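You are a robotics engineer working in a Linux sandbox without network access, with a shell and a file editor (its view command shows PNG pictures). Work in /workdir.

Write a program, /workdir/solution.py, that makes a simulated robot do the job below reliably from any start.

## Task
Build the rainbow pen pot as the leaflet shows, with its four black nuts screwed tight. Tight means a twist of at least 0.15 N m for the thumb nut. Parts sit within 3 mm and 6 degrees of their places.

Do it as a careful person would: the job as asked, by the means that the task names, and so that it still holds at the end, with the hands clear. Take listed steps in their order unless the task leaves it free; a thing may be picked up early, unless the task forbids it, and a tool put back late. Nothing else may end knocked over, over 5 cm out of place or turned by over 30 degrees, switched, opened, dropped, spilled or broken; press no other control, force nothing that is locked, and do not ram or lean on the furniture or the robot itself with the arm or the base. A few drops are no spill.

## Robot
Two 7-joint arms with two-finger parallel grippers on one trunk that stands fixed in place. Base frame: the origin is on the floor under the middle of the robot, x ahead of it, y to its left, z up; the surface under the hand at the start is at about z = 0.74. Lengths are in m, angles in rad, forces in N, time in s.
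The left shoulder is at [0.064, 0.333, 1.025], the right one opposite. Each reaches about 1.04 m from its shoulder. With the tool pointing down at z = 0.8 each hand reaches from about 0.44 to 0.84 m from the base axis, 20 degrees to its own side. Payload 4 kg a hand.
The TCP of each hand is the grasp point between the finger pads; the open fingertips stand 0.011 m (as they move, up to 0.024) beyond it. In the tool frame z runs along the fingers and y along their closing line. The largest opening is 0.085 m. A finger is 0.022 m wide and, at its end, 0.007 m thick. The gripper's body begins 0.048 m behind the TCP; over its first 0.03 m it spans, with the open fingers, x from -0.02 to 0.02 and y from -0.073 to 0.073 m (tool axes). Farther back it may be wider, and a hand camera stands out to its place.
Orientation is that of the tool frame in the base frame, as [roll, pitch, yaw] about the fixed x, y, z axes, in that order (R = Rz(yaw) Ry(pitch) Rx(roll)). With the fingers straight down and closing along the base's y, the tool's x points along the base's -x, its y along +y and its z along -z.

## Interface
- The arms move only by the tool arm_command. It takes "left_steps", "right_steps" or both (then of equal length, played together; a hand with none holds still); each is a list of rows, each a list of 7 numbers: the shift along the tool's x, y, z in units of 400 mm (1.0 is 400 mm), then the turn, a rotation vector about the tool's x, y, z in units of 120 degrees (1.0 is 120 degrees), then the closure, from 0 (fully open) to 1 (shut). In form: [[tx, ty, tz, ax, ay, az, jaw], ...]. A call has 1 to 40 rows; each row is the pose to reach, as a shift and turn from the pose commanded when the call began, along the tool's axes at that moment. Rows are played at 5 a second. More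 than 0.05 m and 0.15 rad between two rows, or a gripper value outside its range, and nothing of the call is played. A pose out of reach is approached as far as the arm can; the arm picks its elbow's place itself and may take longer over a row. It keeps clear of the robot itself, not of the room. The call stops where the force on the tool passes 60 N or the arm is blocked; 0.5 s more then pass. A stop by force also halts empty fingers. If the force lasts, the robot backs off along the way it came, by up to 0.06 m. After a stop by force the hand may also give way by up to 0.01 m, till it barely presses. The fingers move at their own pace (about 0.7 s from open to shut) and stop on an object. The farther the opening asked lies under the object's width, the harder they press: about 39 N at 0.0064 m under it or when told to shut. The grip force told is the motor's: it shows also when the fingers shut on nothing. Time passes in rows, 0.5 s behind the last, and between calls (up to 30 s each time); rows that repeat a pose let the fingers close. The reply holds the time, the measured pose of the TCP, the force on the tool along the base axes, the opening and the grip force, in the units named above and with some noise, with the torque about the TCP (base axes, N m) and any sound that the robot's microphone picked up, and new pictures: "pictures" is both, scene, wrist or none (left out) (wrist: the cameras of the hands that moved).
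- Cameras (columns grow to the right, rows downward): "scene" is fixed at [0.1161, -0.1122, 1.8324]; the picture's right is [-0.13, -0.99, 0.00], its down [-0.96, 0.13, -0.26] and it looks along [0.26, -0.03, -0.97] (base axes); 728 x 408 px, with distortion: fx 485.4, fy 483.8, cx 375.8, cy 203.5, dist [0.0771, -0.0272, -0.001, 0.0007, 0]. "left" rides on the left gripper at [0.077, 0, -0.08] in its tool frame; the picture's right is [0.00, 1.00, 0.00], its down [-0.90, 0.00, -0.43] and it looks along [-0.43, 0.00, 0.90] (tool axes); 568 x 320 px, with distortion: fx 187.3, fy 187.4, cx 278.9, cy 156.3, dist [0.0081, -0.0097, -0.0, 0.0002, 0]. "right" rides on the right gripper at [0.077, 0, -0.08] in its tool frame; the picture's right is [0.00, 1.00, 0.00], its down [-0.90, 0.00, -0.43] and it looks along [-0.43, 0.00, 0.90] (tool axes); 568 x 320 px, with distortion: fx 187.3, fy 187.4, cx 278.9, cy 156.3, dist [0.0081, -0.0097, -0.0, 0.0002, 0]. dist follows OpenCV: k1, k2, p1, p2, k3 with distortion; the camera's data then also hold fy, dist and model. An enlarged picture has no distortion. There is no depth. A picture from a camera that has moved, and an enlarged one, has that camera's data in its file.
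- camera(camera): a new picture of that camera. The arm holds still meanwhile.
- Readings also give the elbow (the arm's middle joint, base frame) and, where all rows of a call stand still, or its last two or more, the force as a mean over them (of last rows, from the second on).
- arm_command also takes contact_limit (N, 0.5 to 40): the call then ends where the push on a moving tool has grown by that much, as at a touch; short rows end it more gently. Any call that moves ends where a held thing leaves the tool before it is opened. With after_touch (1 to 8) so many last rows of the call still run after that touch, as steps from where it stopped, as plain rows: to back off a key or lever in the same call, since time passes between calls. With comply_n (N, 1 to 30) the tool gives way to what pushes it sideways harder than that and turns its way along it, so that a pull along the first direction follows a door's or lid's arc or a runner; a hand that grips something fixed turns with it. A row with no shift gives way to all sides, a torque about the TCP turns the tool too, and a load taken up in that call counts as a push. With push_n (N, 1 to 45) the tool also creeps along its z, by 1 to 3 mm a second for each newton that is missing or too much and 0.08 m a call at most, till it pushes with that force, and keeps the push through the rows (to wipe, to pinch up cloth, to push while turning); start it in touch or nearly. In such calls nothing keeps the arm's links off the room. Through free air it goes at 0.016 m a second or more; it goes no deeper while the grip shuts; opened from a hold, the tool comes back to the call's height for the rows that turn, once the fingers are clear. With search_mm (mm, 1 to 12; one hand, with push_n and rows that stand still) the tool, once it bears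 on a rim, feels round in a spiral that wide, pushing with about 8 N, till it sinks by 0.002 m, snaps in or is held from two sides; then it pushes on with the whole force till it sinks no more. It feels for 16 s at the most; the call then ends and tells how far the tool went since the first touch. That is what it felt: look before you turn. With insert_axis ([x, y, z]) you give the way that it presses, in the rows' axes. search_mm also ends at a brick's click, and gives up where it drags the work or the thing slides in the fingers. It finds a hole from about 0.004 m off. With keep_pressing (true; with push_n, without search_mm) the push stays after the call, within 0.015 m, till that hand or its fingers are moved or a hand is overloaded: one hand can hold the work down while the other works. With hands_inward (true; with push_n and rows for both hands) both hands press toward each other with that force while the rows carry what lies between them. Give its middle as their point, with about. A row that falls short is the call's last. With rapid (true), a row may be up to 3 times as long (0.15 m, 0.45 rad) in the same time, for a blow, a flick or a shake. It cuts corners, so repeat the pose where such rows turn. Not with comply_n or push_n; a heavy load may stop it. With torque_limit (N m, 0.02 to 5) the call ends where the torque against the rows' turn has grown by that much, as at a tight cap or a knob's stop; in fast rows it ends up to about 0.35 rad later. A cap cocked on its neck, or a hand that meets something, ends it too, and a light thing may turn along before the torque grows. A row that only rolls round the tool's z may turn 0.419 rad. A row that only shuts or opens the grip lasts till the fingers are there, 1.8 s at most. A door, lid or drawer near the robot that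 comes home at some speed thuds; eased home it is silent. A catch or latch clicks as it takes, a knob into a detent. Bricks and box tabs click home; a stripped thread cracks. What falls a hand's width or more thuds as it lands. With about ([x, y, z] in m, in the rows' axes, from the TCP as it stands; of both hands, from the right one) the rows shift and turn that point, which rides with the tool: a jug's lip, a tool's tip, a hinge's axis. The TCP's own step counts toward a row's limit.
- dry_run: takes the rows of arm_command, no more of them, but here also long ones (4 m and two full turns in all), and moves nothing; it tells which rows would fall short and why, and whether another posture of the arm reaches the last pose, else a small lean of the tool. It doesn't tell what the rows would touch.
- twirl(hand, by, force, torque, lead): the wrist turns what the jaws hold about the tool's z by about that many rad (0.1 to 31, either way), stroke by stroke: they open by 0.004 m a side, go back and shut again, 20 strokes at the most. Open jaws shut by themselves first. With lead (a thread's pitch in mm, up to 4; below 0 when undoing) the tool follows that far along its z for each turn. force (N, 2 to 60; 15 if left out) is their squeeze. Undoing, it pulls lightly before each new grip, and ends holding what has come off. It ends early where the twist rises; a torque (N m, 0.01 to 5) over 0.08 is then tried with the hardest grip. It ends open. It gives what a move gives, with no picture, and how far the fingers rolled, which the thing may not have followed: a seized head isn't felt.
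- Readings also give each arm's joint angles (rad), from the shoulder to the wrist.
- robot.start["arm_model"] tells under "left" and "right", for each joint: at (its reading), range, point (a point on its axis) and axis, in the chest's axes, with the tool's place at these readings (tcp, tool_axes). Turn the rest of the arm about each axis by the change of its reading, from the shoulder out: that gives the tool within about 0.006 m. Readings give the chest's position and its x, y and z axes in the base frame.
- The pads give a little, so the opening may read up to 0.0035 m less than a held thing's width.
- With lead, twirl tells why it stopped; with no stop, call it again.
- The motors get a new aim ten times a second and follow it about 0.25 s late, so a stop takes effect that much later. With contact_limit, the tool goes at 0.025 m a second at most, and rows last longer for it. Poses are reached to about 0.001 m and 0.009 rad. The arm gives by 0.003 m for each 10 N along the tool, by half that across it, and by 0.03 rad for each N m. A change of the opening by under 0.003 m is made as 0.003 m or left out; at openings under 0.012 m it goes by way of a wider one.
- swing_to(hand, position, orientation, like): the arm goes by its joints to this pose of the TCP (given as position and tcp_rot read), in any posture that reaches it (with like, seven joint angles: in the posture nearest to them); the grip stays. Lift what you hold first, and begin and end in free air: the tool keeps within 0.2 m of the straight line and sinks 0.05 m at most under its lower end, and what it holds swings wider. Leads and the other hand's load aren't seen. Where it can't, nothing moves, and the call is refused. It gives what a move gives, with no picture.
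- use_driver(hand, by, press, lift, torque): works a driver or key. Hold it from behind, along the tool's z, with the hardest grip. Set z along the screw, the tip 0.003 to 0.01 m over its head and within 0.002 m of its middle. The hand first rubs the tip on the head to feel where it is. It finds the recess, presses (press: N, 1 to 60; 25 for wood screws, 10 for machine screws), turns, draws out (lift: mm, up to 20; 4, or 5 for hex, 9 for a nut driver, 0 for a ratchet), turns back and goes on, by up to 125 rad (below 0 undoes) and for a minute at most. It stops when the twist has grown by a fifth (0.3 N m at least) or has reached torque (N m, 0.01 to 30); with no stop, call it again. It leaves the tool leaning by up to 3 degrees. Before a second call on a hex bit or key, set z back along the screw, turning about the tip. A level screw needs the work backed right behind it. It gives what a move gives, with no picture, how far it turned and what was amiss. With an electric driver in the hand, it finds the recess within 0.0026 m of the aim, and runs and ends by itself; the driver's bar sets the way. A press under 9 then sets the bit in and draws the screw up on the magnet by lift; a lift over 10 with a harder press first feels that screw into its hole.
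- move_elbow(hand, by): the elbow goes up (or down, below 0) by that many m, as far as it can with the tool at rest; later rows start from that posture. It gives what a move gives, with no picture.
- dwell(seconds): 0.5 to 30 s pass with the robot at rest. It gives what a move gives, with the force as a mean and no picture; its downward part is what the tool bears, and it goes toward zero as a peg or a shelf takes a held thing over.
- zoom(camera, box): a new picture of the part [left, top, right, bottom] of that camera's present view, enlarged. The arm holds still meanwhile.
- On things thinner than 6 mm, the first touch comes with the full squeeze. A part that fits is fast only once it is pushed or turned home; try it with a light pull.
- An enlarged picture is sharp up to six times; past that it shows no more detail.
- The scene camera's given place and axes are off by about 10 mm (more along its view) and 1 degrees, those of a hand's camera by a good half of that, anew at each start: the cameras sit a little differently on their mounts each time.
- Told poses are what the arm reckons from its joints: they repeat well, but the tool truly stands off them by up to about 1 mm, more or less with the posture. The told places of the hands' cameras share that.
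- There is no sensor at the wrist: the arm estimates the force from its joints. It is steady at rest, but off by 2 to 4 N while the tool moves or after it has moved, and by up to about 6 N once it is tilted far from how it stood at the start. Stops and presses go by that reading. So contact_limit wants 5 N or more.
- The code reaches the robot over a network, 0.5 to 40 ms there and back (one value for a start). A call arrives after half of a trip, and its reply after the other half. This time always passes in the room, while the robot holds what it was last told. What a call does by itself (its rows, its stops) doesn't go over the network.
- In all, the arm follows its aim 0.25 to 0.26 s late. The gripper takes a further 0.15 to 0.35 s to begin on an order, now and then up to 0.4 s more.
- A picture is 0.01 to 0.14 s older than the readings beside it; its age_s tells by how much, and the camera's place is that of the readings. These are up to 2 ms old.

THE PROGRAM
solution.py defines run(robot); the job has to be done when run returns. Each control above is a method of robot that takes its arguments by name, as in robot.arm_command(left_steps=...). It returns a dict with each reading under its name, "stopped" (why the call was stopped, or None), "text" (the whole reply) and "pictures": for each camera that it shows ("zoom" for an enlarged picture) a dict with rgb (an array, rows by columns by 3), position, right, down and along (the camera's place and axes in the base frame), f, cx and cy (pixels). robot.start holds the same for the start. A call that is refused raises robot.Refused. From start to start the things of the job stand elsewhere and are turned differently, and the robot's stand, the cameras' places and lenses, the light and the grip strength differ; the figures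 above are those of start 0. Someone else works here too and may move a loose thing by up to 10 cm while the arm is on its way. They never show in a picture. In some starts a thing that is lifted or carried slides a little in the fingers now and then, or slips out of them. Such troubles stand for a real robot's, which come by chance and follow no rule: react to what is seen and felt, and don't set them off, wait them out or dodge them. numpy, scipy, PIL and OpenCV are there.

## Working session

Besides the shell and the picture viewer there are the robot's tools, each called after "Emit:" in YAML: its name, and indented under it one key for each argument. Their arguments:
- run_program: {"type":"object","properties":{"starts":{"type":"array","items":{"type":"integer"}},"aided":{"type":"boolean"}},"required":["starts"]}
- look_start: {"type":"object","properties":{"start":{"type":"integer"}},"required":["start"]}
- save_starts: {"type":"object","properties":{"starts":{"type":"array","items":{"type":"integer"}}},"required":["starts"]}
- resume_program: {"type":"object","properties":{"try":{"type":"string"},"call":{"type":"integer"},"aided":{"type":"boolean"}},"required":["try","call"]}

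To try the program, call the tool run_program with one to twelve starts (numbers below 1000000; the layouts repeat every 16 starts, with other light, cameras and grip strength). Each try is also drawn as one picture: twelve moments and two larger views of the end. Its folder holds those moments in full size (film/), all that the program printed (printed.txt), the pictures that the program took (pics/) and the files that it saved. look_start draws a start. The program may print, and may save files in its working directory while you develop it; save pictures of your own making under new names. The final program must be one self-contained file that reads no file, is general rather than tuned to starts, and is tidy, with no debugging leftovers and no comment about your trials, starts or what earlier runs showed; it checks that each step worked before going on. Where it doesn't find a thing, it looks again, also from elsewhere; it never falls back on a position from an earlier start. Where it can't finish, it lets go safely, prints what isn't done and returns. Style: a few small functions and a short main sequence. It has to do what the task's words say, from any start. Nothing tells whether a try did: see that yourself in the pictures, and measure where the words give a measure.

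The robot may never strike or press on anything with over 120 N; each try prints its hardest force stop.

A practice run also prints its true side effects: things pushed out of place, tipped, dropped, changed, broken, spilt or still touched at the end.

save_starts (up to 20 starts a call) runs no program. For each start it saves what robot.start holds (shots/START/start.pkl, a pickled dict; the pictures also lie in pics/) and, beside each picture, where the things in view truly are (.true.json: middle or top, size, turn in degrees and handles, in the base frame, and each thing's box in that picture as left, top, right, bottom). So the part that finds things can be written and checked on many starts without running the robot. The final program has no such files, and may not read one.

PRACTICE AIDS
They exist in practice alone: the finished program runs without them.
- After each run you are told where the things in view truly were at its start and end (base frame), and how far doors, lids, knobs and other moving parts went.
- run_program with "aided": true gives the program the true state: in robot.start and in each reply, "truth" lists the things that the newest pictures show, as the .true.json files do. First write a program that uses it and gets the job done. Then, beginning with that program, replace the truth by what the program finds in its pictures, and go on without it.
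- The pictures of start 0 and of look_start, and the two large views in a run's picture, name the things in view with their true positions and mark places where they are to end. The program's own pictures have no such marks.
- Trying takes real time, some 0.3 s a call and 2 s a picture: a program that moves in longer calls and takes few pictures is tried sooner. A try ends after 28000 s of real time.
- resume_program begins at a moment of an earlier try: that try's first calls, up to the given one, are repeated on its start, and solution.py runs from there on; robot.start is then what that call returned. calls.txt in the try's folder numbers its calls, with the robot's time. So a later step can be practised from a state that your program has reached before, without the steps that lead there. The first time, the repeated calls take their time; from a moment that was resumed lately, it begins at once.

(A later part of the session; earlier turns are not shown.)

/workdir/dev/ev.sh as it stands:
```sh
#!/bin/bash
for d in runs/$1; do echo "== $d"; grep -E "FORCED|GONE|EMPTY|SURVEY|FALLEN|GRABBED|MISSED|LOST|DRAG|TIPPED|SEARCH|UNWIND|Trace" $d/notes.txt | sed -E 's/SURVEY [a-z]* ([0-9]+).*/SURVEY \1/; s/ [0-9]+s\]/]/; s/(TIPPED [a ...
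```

Emit:
run_program:
  starts: [144,148,150,151,154,155,156,157,158,159]
  aided: true

```text
start 144: the program ran to its end; ended at 721 s after 427 calls; force stops 0; side effects: none; picture: runs/031_start144/film.png
truly, at the start (base frame, m): pot base middle [0.315, -0.173, 0.798], turned -155.0 degrees; drilled stick middle [0.395, -0.476, 0.746], turned -123.0 degrees; drilled stick middle [0.5, 0.085, 0.746], turned 175.0 degrees; drilled stick middle [0.532, -0.19, 0.746], turned -86.0 degrees; drilled stick middle [0.339, -0.032, 0.746], turned -5.0 degrees; drilled stick middle [0.279, -0.554, 0.746], turned -25.0 degrees; drilled stick middle [0.308, -0.306, 0.746], turned -16.0 degrees; barrel bead middle [0.467, 0.147, 0.748], turned -4.0 degrees; barrel bead middle [0.479, -0.113, 0.748], turned 99.0 degrees; barrel bead middle [0.415, 0.219, 0.748], turned -101.0 degrees; barrel bead middle [0.266, 0.05, 0.748], turned -165.0 degrees; drilled stick middle [0.328, 0.212, 0.746], turned 62.0 degrees; drilled stick middle [0.344, 0.085, 0.746], turned 124.0 degrees; drilled stick middle [0.541, -0.034, 0.746], turned -43.0 degrees; drilled stick middle [0.223, 0.032, 0.746], turned -94.0 degrees; drilled stick middle [0.456, -0.263, 0.746], turned -79.0 degrees
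truly, at the end (base frame, m): pot base middle [0.317, -0.173, 0.798], turned -155.0 degrees; drilled stick middle [0.336, -0.211, 0.764], turned -155.0 degrees; drilled stick middle [0.299, -0.134, 0.764], turned -154.0 degrees; drilled stick middle [0.356, -0.155, 0.776], turned -65.0 degrees; drilled stick middle [0.278, -0.191, 0.776], turned 116.0 degrees; drilled stick middle [0.335, -0.211, 0.788], turned 25.0 degrees; drilled stick middle [0.299, -0.134, 0.788], turned 25.0 degrees; barrel bead middle [0.374, -0.193, 0.802], turned 85.0 degrees; barrel bead middle [0.296, -0.23, 0.802], turned 110.0 degrees; barrel bead middle [0.338, -0.116, 0.802], turned 133.0 degrees; barrel bead middle [0.26, -0.153, 0.802], turned -134.0 degrees; drilled stick middle [0.494, -0.074, 0.746], turned 132.0 degrees; drilled stick middle [0.356, -0.154, 0.816], turned 115.0 degrees; drilled stick middle [0.541, -0.034, 0.746], turned -43.0 degrees; drilled stick middle [0.223, 0.032, 0.746], turned -94.0 degrees; drilled stick middle [0.456, -0.263, 0.746], turned -79.0 degrees
Not done: enough
wall 768 cpu 72

start 148: the program ran to its end; ended at 317 s after 181 calls; force stops 0; side effects: none; picture: runs/031_start148/film.png
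truly, at the start (base frame, m): pot base middle [0.455, -0.23, 0.798], turned -90.0 degrees; drilled stick middle [0.447, -0.583, 0.746], turned -4.0 degrees; drilled stick middle [0.6, 0.032, 0.746], turned 81.0 degrees; drilled stick middle [0.579, -0.357, 0.746], turned 54.0 degrees; drilled stick middle [0.443, 0.039, 0.746], turned -2.0 degrees; drilled stick middle [0.313, -0.382, 0.746], turned -48.0 degrees; drilled stick middle [0.455, -0.399, 0.746], turned 164.0 degrees; barrel bead middle [0.469, 0.157, 0.748], turned 25.0 degrees; barrel bead middle [0.35, -0.149, 0.748], turned 49.0 degrees; barrel bead middle [0.599, 0.125, 0.748], turned 141.0 degrees; barrel bead middle [0.321, 0.097, 0.748], turned 176.0 degrees; drilled stick middle [0.454, -0.114, 0.746], turned -8.0 degrees; drilled stick middle [0.264, -0.024, 0.746], turned -83.0 degrees; drilled stick middle [0.579, -0.101, 0.746], turned -64.0 degrees; drilled stick middle [0.433, -0.036, 0.746], turned -16.0 degrees; drilled stick middle [0.593, -0.54, 0.746], turned 0.0 degrees
truly, at the end (base frame, m): pot base middle [0.455, -0.23, 0.798], turned -90.0 degrees; drilled stick middle [0.454, -0.273, 0.764], turned 0.0 degrees; drilled stick middle [0.456, -0.187, 0.764], turned 0.0 degrees; drilled stick middle [0.498, -0.23, 0.776], turned 90.0 degrees; drilled stick middle [0.412, -0.23, 0.776], turned 89.0 degrees; drilled stick middle [0.456, -0.187, 0.788], turned 0.0 degrees; drilled stick middle [0.455, -0.399, 0.746], turned 164.0 degrees; barrel bead middle [0.469, 0.157, 0.748], turned 25.0 degrees; barrel bead middle [0.35, -0.149, 0.748], turned 49.0 degrees; barrel bead middle [0.599, 0.125, 0.748], turned 141.0 degrees; barrel bead middle [0.321, 0.097, 0.748], turned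 176.0 degrees; drilled stick middle [0.454, -0.114, 0.746], turned -8.0 degrees; drilled stick middle [0.264, -0.024, 0.746], turned -83.0 degrees; drilled stick middle [0.579, -0.101, 0.746], turned -64.0 degrees; drilled stick middle [0.433, -0.036, 0.746], turned -16.0 degrees; drilled stick middle [0.593, -0.54, 0.746], turned 0.0 degrees
Not done: enough
wall 357 cpu 38

start 150: the program ran to its end; ended at 465 s after 272 calls; force stops 0; side effects: none; picture: runs/031_start150/film.png
truly, at the start (base frame, m): pot base middle [0.365, -0.119, 0.798], turned 140.0 degrees; drilled stick middle [0.335, -0.443, 0.746], turned -92.0 degrees; drilled stick middle [0.553, 0.071, 0.746], turned 6.0 degrees; drilled stick middle [0.544, -0.195, 0.746], turned 21.0 degrees; drilled stick middle [0.352, -0.002, 0.746], turned 2.0 degrees; drilled stick middle [0.478, -0.597, 0.746], turned 54.0 degrees; drilled stick middle [0.344, -0.317, 0.746], turned 1.0 degrees; barrel bead middle [0.499, 0.139, 0.748], turned 80.0 degrees; barrel bead middle [0.433, 0.139, 0.748], turned 138.0 degrees; barrel bead middle [0.495, 0.006, 0.748], turned 47.0 degrees; barrel bead middle [0.541, -0.011, 0.748], turned -152.0 degrees; drilled stick middle [0.564, -0.074, 0.746], turned 153.0 degrees; drilled stick middle [0.389, 0.2, 0.746], turned 173.0 degrees; drilled stick middle [0.61, 0.199, 0.746], turned -121.0 degrees; drilled stick middle [0.34, 0.076, 0.746], turned 176.0 degrees; drilled stick middle [0.388, -0.494, 0.746], turned -93.0 degrees
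truly, at the end (base frame, m): pot base middle [0.365, -0.119, 0.798], turned 140.0 degrees; drilled stick middle [0.337, -0.152, 0.764], turned -40.0 degrees; drilled stick middle [0.392, -0.086, 0.764], turned -40.0 degrees; drilled stick middle [0.397, -0.147, 0.776], turned 49.0 degrees; drilled stick middle [0.332, -0.092, 0.776], turned 50.0 degrees; drilled stick middle [0.478, -0.597, 0.746], turned 54.0 degrees; drilled stick middle [0.337, -0.152, 0.788], turned -40.0 degrees; barrel bead middle [0.499, 0.139, 0.748], turned 80.0 degrees; barrel bead middle [0.433, 0.139, 0.748], turned 138.0 degrees; barrel bead middle [0.495, 0.006, 0.748], turned 47.0 degrees; barrel bead middle [0.541, -0.011, 0.748], turned -152.0 degrees; drilled stick middle [0.564, -0.074, 0.746], turned 153.0 degrees; drilled stick middle [0.389, 0.2, 0.746], turned 173.0 degrees; drilled stick middle [0.61, 0.199, 0.746], turned -121.0 degrees; drilled stick middle [0.34, 0.076, 0.746], turned 176.0 degrees; drilled stick middle [0.388, -0.494, 0.746], turned -93.0 degrees
Not done: enough
wall 484 cpu 43

start 151: the program ran to its end; ended at 496 s after 289 calls; force stops 0; side effects: none; picture: runs/031_start151/film.png
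truly, at the start (base frame, m): pot base middle [0.619, -0.26, 0.798], turned -90.0 degrees; drilled stick middle [0.468, -0.49, 0.746], turned 111.0 degrees; drilled stick middle [0.761, 0.166, 0.746], turned -162.0 degrees; drilled stick middle [0.607, -0.392, 0.746], turned 166.0 degrees; drilled stick middle [0.442, -0.218, 0.746], turned -93.0 degrees; drilled stick middle [0.592, -0.6, 0.746], turned -15.0 degrees; drilled stick middle [0.454, -0.371, 0.746], turned -3.0 degrees; barrel bead middle [0.477, 0.07, 0.748], turned -23.0 degrees; barrel bead middle [0.716, -0.173, 0.748], turned -35.0 degrees; barrel bead middle [0.658, -0.09, 0.748], turned -75.0 degrees; barrel bead middle [0.568, 0.052, 0.748], turned 138.0 degrees; drilled stick middle [0.715, -0.014, 0.746], turned -49.0 degrees; drilled stick middle [0.401, 0.061, 0.746], turned 112.0 degrees; drilled stick middle [0.555, -0.133, 0.746], turned 16.0 degrees; drilled stick middle [0.557, -0.006, 0.746], turned 11.0 degrees; drilled stick middle [0.715, -0.421, 0.746], turned 74.0 degrees
truly, at the end (base frame, m): pot base middle [0.619, -0.261, 0.798], turned -90.0 degrees; drilled stick middle [0.619, -0.303, 0.764], turned 180.0 degrees; drilled stick middle [0.619, -0.218, 0.764], turned 180.0 degrees; drilled stick middle [0.576, -0.261, 0.776], turned -90.0 degrees; drilled stick middle [0.662, -0.26, 0.776], turned -90.0 degrees; drilled stick middle [0.62, -0.304, 0.788], turned 0.0 degrees; drilled stick middle [0.454, -0.371, 0.746], turned -3.0 degrees; barrel bead middle [0.477, 0.07, 0.748], turned -23.0 degrees; barrel bead middle [0.716, -0.173, 0.748], turned -35.0 degrees; barrel bead middle [0.658, -0.09, 0.748], turned -75.0 degrees; barrel bead middle [0.568, 0.052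, 0.748], turned 138.0 degrees; drilled stick middle [0.715, -0.014, 0.746], turned -49.0 degrees; drilled stick middle [0.401, 0.061, 0.746], turned 112.0 degrees; drilled stick middle [0.555, -0.133, 0.746], turned 16.0 degrees; drilled stick middle [0.557, -0.006, 0.746], turned 11.0 degrees; drilled stick middle [0.715, -0.421, 0.746], turned 74.0 degrees
Not done: enough
wall 517 cpu 51

start 154: the program ran to its end; ended at 488 s after 300 calls; force stops 0; side effects: none; picture: runs/031_start154/film.png
truly, at the start (base frame, m): pot base middle [0.432, -0.236, 0.798], turned -92.0 degrees; drilled stick middle [0.638, -0.528, 0.746], turned -84.0 degrees; drilled stick middle [0.51, -0.054, 0.746], turned -18.0 degrees; drilled stick middle [0.315, -0.227, 0.746], turned 92.0 degrees; drilled stick middle [0.369, -0.068, 0.746], turned 21.0 degrees; drilled stick middle [0.474, -0.384, 0.746], turned -64.0 degrees; drilled stick middle [0.448, -0.495, 0.746], turned 31.0 degrees; barrel bead middle [0.32, 0.156, 0.748], turned -116.0 degrees; barrel bead middle [0.449, 0.094, 0.748], turned 80.0 degrees; barrel bead middle [0.552, 0.05, 0.748], turned -72.0 degrees; barrel bead middle [0.269, -0.131, 0.748], turned -152.0 degrees; drilled stick middle [0.393, 0.136, 0.746], turned -72.0 degrees; drilled stick middle [0.303, 0.046, 0.746], turned -133.0 degrees; drilled stick middle [0.355, -0.364, 0.746], turned -178.0 degrees; drilled stick middle [0.368, -0.138, 0.746], turned -5.0 degrees; drilled stick middle [0.59, -0.232, 0.746], turned -110.0 degrees
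truly, at the end (base frame, m): pot base middle [0.432, -0.236, 0.798], turned -92.0 degrees; drilled stick middle [0.431, -0.28, 0.764], turned -2.0 degrees; drilled stick middle [0.434, -0.194, 0.764], turned -2.0 degrees; drilled stick middle [0.39, -0.235, 0.776], turned 88.0 degrees; drilled stick middle [0.475, -0.238, 0.776], turned 88.0 degrees; drilled stick middle [0.431, -0.279, 0.788], turned -2.0 degrees; drilled stick middle [0.435, -0.193, 0.788], turned -2.0 degrees; barrel bead middle [0.32, 0.156, 0.748], turned -116.0 degrees; barrel bead middle [0.449, 0.094, 0.748], turned 80.0 degrees; barrel bead middle [0.552, 0.05, 0.748], turned -72.0 degrees; barrel bead middle [0.269, -0.131, 0.748], turned -152.0 degrees; drilled stick middle [0.393, 0.136, 0.746], turned -72.0 degrees; drilled stick middle [0.303, 0.046, 0.746], turned -133.0 degrees; drilled stick middle [0.355, -0.364, 0.746], turned -178.0 degrees; drilled stick middle [0.368, -0.138, 0.746], turned -5.0 degrees; drilled stick middle [0.59, -0.232, 0.746], turned -110.0 degrees
Not done: enough
wall 482 cpu 45

start 155: the program ran to its end; ended at 497 s after 290 calls; force stops 0; side effects: none; picture: runs/031_start155/film.png
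truly, at the start (base frame, m): pot base middle [0.335, -0.087, 0.798], turned 1.0 degrees; drilled stick middle [0.462, -0.522, 0.746], turned 127.0 degrees; drilled stick middle [0.337, 0.11, 0.746], turned 27.0 degrees; drilled stick middle [0.333, -0.58, 0.746], turned 71.0 degrees; drilled stick middle [0.614, 0.187, 0.746], turned 25.0 degrees; drilled stick middle [0.347, -0.267, 0.746], turned 7.0 degrees; drilled stick middle [0.331, 0.045, 0.746], turned 8.0 degrees; barrel bead middle [0.496, 0.161, 0.748], turned -121.0 degrees; barrel bead middle [0.424, 0.039, 0.748], turned -157.0 degrees; barrel bead middle [0.44, 0.158, 0.748], turned 11.0 degrees; barrel bead middle [0.442, -0.096, 0.748], turned 110.0 degrees; drilled stick middle [0.23, 0.051, 0.746], turned -75.0 degrees; drilled stick middle [0.43, 0.225, 0.746], turned -16.0 degrees; drilled stick middle [0.244, -0.234, 0.746], turned 113.0 degrees; drilled stick middle [0.25, 0.238, 0.746], turned 99.0 degrees; drilled stick middle [0.542, -0.197, 0.746], turned -88.0 degrees
truly, at the end (base frame, m): pot base middle [0.335, -0.087, 0.798], turned 1.0 degrees; drilled stick middle [0.336, -0.13, 0.764], turned -179.0 degrees; drilled stick middle [0.335, -0.045, 0.764], turned 1.0 degrees; drilled stick middle [0.292, -0.088, 0.776], turned -89.0 degrees; drilled stick middle [0.378, -0.086, 0.776], turned -89.0 degrees; drilled stick middle [0.336, -0.13, 0.788], turned 1.0 degrees; drilled stick middle [0.329, 0.056, 0.746], turned 7.0 degrees; barrel bead middle [0.496, 0.161, 0.748], turned -121.0 degrees; barrel bead middle [0.424, 0.039, 0.748], turned -157.0 degrees; barrel bead middle [0.44, 0.158, 0.748], turned 11.0 degrees; barrel bead middle [0.442, -0.096, 0.748], turned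 110.0 degrees; drilled stick middle [0.23, 0.051, 0.746], turned -75.0 degrees; drilled stick middle [0.43, 0.225, 0.746], turned -16.0 degrees; drilled stick middle [0.244, -0.234, 0.746], turned 113.0 degrees; drilled stick middle [0.25, 0.238, 0.746], turned 99.0 degrees; drilled stick middle [0.542, -0.197, 0.746], turned -88.0 degrees
Not done: enough
wall 526 cpu 54

start 156: the program ran to its end; ended at 819 s after 501 calls; force stops 0; side effects: none; picture: runs/031_start156/film.png
truly, at the start (base frame, m): pot base middle [0.499, -0.231, 0.798], turned -93.0 degrees; drilled stick middle [0.54, -0.349, 0.746], turned -174.0 degrees; drilled stick middle [0.704, 0.121, 0.746], turned -107.0 degrees; drilled stick middle [0.373, -0.388, 0.746], turned -28.0 degrees; drilled stick middle [0.371, -0.12, 0.746], turned -48.0 degrees; drilled stick middle [0.648, -0.587, 0.746], turned -155.0 degrees; drilled stick middle [0.43, -0.578, 0.746], turned 134.0 degrees; barrel bead middle [0.488, 0.071, 0.748], turned -88.0 degrees; barrel bead middle [0.597, 0.113, 0.748], turned 138.0 degrees; barrel bead middle [0.559, -0.069, 0.748], turned 47.0 degrees; barrel bead middle [0.536, 0.125, 0.748], turned -60.0 degrees; drilled stick middle [0.67, -0.29, 0.746], turned 66.0 degrees; drilled stick middle [0.395, 0.076, 0.746], turned -88.0 degrees; drilled stick middle [0.667, -0.063, 0.746], turned -112.0 degrees; drilled stick middle [0.503, 0.006, 0.746], turned 35.0 degrees; drilled stick middle [0.609, -0.48, 0.746], turned -174.0 degrees
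truly, at the end (base frame, m): pot base middle [0.502, -0.231, 0.798], turned -94.0 degrees; drilled stick middle [0.5, -0.273, 0.764], turned 176.0 degrees; drilled stick middle [0.505, -0.188, 0.764], turned 176.0 degrees; drilled stick middle [0.46, -0.228, 0.776], turned 86.0 degrees; drilled stick middle [0.544, -0.234, 0.776], turned -94.0 degrees; drilled stick middle [0.505, -0.188, 0.788], turned 176.0 degrees; drilled stick middle [0.499, -0.273, 0.788], turned 176.0 degrees; barrel bead middle [0.456, -0.27, 0.802], turned -118.0 degrees; barrel bead middle [0.542, -0.276, 0.802], turned -179.0 degrees; barrel bead middle [0.547, -0.191, 0.802], turned -81.0 degrees; barrel bead middle [0.462, -0.185, 0.802], turned -93.0 degrees; drilled stick middle [0.545, -0.234, 0.815], turned 86.0 degrees; drilled stick middle [0.46, -0.228, 0.815], turned -94.0 degrees; drilled stick middle [0.505, -0.188, 0.827], turned 176.0 degrees; drilled stick middle [0.5, -0.273, 0.827], turned -4.0 degrees; drilled stick middle [0.545, -0.233, 0.839], turned -94.0 degrees
Not done: enough
wall 867 cpu 66

start 157: the program ran to its end; ended at 481 s after 291 calls; force stops 0; side effects: none; picture: runs/031_start157/film.png
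truly, at the start (base frame, m): pot base middle [0.518, -0.227, 0.798], turned -91.0 degrees; drilled stick middle [0.459, -0.579, 0.746], turned -88.0 degrees; drilled stick middle [0.392, -0.114, 0.746], turned -25.0 degrees; drilled stick middle [0.64, -0.513, 0.746], turned -161.0 degrees; drilled stick middle [0.427, -0.366, 0.746], turned 0.0 degrees; drilled stick middle [0.532, -0.427, 0.746], turned 78.0 degrees; drilled stick middle [0.682, -0.264, 0.746], turned -85.0 degrees; barrel bead middle [0.405, 0.001, 0.748], turned 97.0 degrees; barrel bead middle [0.526, 0.083, 0.748], turned -66.0 degrees; barrel bead middle [0.669, -0.142, 0.748], turned -58.0 degrees; barrel bead middle [0.427, 0.045, 0.748], turned 67.0 degrees; drilled stick middle [0.512, -0.085, 0.746], turned -121.0 degrees; drilled stick middle [0.614, 0.173, 0.746], turned -1.0 degrees; drilled stick middle [0.433, 0.142, 0.746], turned -6.0 degrees; drilled stick middle [0.623, -0.049, 0.746], turned 164.0 degrees; drilled stick middle [0.507, -0.672, 0.746], turned 103.0 degrees
truly, at the end (base frame, m): pot base middle [0.516, -0.226, 0.798], turned -90.0 degrees; drilled stick middle [0.516, -0.269, 0.764], turned 0.0 degrees; drilled stick middle [0.516, -0.184, 0.764], turned 180.0 degrees; drilled stick middle [0.559, -0.226, 0.776], turned -90.0 degrees; drilled stick middle [0.473, -0.226, 0.776], turned 90.0 degrees; drilled stick middle [0.516, -0.268, 0.788], turned 0.0 degrees; drilled stick middle [0.516, -0.183, 0.788], turned 180.0 degrees; barrel bead middle [0.473, -0.268, 0.802], turned 55.0 degrees; barrel bead middle [0.559, -0.184, 0.802], turned -127.0 degrees; barrel bead middle [0.559, -0.269, 0.802], turned -15.0 degrees; barrel bead middle [0.473, -0.182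, 0.802], turned -1.0 degrees; drilled stick middle [0.473, -0.225, 0.816], turned -90.0 degrees; drilled stick middle [0.614, 0.173, 0.746], turned -1.0 degrees; drilled stick middle [0.433, 0.142, 0.746], turned -6.0 degrees; drilled stick middle [0.623, -0.049, 0.746], turned 164.0 degrees; drilled stick middle [0.507, -0.672, 0.746], turned 103.0 degrees
Not done: enough
wall 535 cpu 40

start 158: the program ran to its end; ended at 1098 s after 628 calls; force stops 0; side effects: none; picture: runs/031_start158/film.png
truly, at the start (base frame, m): pot base middle [0.53, -0.13, 0.798], turned -144.0 degrees; drilled stick middle [0.327, -0.237, 0.746], turned -100.0 degrees; drilled stick middle [0.663, -0.128, 0.746], turned 95.0 degrees; drilled stick middle [0.642, -0.346, 0.746], turned 148.0 degrees; drilled stick middle [0.354, 0.244, 0.746], turned -26.0 degrees; drilled stick middle [0.387, -0.349, 0.746], turned -19.0 degrees; drilled stick middle [0.495, -0.438, 0.746], turned -73.0 degrees; barrel bead middle [0.472, 0.19, 0.748], turned -89.0 degrees; barrel bead middle [0.552, 0.241, 0.748], turned 51.0 degrees; barrel bead middle [0.671, 0.244, 0.748], turned 166.0 degrees; barrel bead middle [0.368, 0.056, 0.748], turned 69.0 degrees; drilled stick middle [0.65, 0.035, 0.746], turned 124.0 degrees; drilled stick middle [0.522, 0.09, 0.746], turned -145.0 degrees; drilled stick middle [0.753, 0.173, 0.746], turned -57.0 degrees; drilled stick middle [0.421, 0.078, 0.746], turned -83.0 degrees; drilled stick middle [0.628, -0.452, 0.746], turned 10.0 degrees
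truly, at the end (base frame, m): pot base middle [0.53, -0.13, 0.798], turned -145.0 degrees; drilled stick middle [0.495, -0.154, 0.764], turned 125.0 degrees; drilled stick middle [0.565, -0.105, 0.764], turned -55.0 degrees; drilled stick middle [0.555, -0.165, 0.776], turned -145.0 degrees; drilled stick middle [0.505, -0.095, 0.776], turned 35.0 degrees; drilled stick middle [0.495, -0.155, 0.788], turned -55.0 degrees; drilled stick middle [0.565, -0.105, 0.788], turned -55.0 degrees; barrel bead middle [0.54, -0.07, 0.802], turned 171.0 degrees; barrel bead middle [0.508, -0.117, 0.769], turned -160.0 degrees; barrel bead middle [0.59, -0.14, 0.802], turned -114.0 degrees; barrel bead middle [0.47, -0.119, 0.802], turned 91.0 degrees; drilled stick middle [0.65, 0.036, 0.746], turned 124.0 degrees; drilled stick middle [0.521, 0.091, 0.746], turned -143.0 degrees; drilled stick middle [0.753, 0.173, 0.746], turned -57.0 degrees; drilled stick middle [0.421, 0.078, 0.746], turned -83.0 degrees; drilled stick middle [0.628, -0.452, 0.746], turned 10.0 degrees
Not done: no bead part could be found and taken
wall 1025 cpu 93

start 159: the program ran to its end; ended at 1032 s after 606 calls; force stops 0; side effects: pp blue1 on the floor; picture: runs/031_start159/film.png
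truly, at the start (base frame, m): pot base middle [0.418, -0.104, 0.798], turned -167.0 degrees; drilled stick middle [0.485, -0.519, 0.746], turned 178.0 degrees; drilled stick middle [0.568, 0.158, 0.746], turned 84.0 degrees; drilled stick middle [0.49, -0.311, 0.746], turned -4.0 degrees; drilled stick middle [0.335, 0.23, 0.746], turned -106.0 degrees; drilled stick middle [0.73, -0.467, 0.746], turned 87.0 degrees; drilled stick middle [0.349, -0.409, 0.746], turned 106.0 degrees; barrel bead middle [0.397, 0.284, 0.748], turned -123.0 degrees; barrel bead middle [0.5, 0.047, 0.748], turned -141.0 degrees; barrel bead middle [0.688, 0.05, 0.748], turned -30.0 degrees; barrel bead middle [0.529, -0.089, 0.748], turned 27.0 degrees; drilled stick middle [0.471, 0.231, 0.746], turned 171.0 degrees; drilled stick middle [0.591, -0.013, 0.746], turned -167.0 degrees; drilled stick middle [0.621, -0.108, 0.746], turned -113.0 degrees; drilled stick middle [0.431, 0.114, 0.746], turned 21.0 degrees; drilled stick middle [0.46, -0.37, 0.746], turned -10.0 degrees
truly, at the end (base frame, m): pot base middle [0.417, -0.104, 0.798], turned -167.0 degrees; drilled stick middle [0.427, -0.145, 0.764], turned -167.0 degrees; drilled stick middle [0.408, -0.062, 0.764], turned 13.0 degrees; drilled stick middle [0.459, -0.094, 0.776], turned 103.0 degrees; drilled stick middle [0.376, -0.113, 0.776], turned -77.0 degrees; drilled stick middle [0.408, -0.062, 0.788], turned -167.0 degrees; drilled stick middle [0.427, -0.145, 0.788], turned -167.0 degrees; barrel bead middle [0.366, -0.071, 0.802], turned -132.0 degrees; barrel bead middle [0.45, -0.053, 0.802], turned 96.0 degrees; barrel bead middle [0.385, -0.155, 0.802], turned -75.0 degrees; barrel bead middle [0.469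, -0.135, 0.802], turned 107.0 degrees; drilled stick middle [0.459, -0.094, 0.816], turned -77.0 degrees; drilled stick middle [0.375, -0.113, 0.816], turned -77.0 degrees; drilled stick middle [0.427, -0.145, 0.828], turned -167.0 degrees; drilled stick middle [0.335, 0.546, 0.006], turned -126.0 degrees; drilled stick middle [0.46, -0.37, 0.746], turned -10.0 degrees
Not done: no blue part could be found and taken
wall 1025 cpu 78
```

```bash
cd /workdir; dev/ev.sh '031_start15[89]'; grep -hE "FALLEN|GRABBED" runs/031_start1{44,48,50,51,54,55,56,57}/notes.txt | cut -c1-90; grep -E "blue|UNWIND|STOP|FORCED|free" runs/031_start159/notes.txt | grep -v posture | tail -32 | cut -c1-170
```

```text
== runs/031_start158
[29] SURVEY 20;[199] FORCED;[212] GONE bead;[241] SURVEY 12;[275] TIPPED bead;[277] TIPPED bead;[279] DRAG bead;[283] TIPPED bead;[285] TIPPED bead;[287] DRAG bead;[291] TIPPED bead;[293] TIPPED bead;[295] DRAG bead;[301] TIPPED bead;[304] TIPPED bead;[308] MISSED bead 16.1;[312] TIPPED bead;[316] TIPPED bead;[318] DRAG bead;[322] TIPPED bead;[324] TIPPED bead;[326] DRAG bead;[330] TIPPED bead;[332] TIPPED bead;[334] DRAG bead;[338] TIPPED bead;[340] TIPPED bead;[344] DRAG bead;[362] FORCED;[374] GONE bead;[402] SURVEY 10;[411] FALLEN bead [0.507, -0.119, 0.777;[415] GRABBED 0.0 0.0156;[418] EMPTY bead;[446] SURVEY 10;[455] FALLEN bead [0.507, -0.119, 0.775;[459] GRABBED 0.0 0.0241;[461] EMPTY bead;[489] SURVEY 10;[499] FALLEN bead [0.507, -0.117, 0.775;[504] GRABBED 0.0 0.0183;[506] EMPTY bead;[533] SURVEY 10;[562] SURVEY 10;[590] SURVEY 10;[618] SURVEY 10;

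== runs/031_start159
[30] SURVEY 20;[261] FORCED;[273] GONE green;[301] SURVEY 10;[341] FORCED;[345] EMPTY green;[373] SURVEY 9;[401] FORCED;[413] GONE blue;[441] SURVEY 8;[462] TIPPED blue;[468] FORCED;[473] EMPTY blue;[501] SURVEY 6;[539] SURVEY 6;[568] SURVEY 6;[596] SURVEY 6;

[146 250s] FALLEN yellow [0.4524, -0.242, 0.789, 0.0, 0.0, 3.1141]
[149 261s] GRABBED 0.0175 -0.0099
[120 200s] FALLEN orange [0.4377, -0.2389, 0.775, 0.0, 0.0, -1.6287]
[123 209s] GRABBED 0.0181 -0.01
[56 115s] free 5.0789 [0.34, 0.06, 0.746, 0.0, 0.0, 1.9679]
[197 347s] free 4.9307 [0.46, 0.06, 0.748, 0.0, 0.0, 0.006]
[228 404s] free 5.054 [0.46, 0.06, 0.748, 0.0, 0.0, 0.0054]
[261 462s] FORCED carry/travel/move 1
[309 542s] free 4.879 [0.54, 0.02, 0.746, 0.0, 0.0, 2.9841]
[340 595s] free 6.6547 [0.58, -0.04, 0.746, 0.0, 0.0, 1.336]
[341 596s] FORCED carry/travel/move 0
[343 606s] STOP add/put_down/lower/move stopped in row 4 (right hand): the force on the tool changed by as much as was asked; the commanded pose now lies on the row's lin
[391 684s] grip right blue [0.431, 0.1135, 0.7655, 0.3644, 0.0, 0.0] shift 0.0 cost 0.0067 False
[393 688s] seen blue [-0.5426, -0.7407] 1.0
[398 697s] held blue [-0.1092, 0.5187, 19.2013] 1.0 0.0181 [([0.5, 0.1, 19.2], 0)]
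[401 700s] FORCED carry/travel/move 1
[405 706s] new blue 0.0 0.7121
[409 709s] new blue 0.0 0.729
[413 713s] new blue 0.0 0.6995
[413 713s] GONE blue
[441 753s] grip right blue [0.6259, -0.1095, 0.7655, 1.2244, 0.0, 0.0] shift 0.0 cost 0.0304 False
[443 761s] seen blue [-1.6386, -1.4199] 1.0
[448 770s] held blue [0.4027, 0.486, 19.399] 1.0 0.0181 [([2.1, -0.1, 19.4], 0)]
[459 782s] new blue 1.0 0.9039
[459 782s] grip right blue [0.3376, 0.0104, 0.7744, 2.965, 0.0, 0.0] shift -0.035 cost 6.758 False
[462 788s] TIPPED blue [1.7312, 0.5437] 1.0
[467 798s] free 19.8744 [0.36, 0.06, 0.749, 0.0, 0.0, 1.4655]
[468 799s] FORCED carry/travel/move 1
[473 815s] EMPTY blue
```

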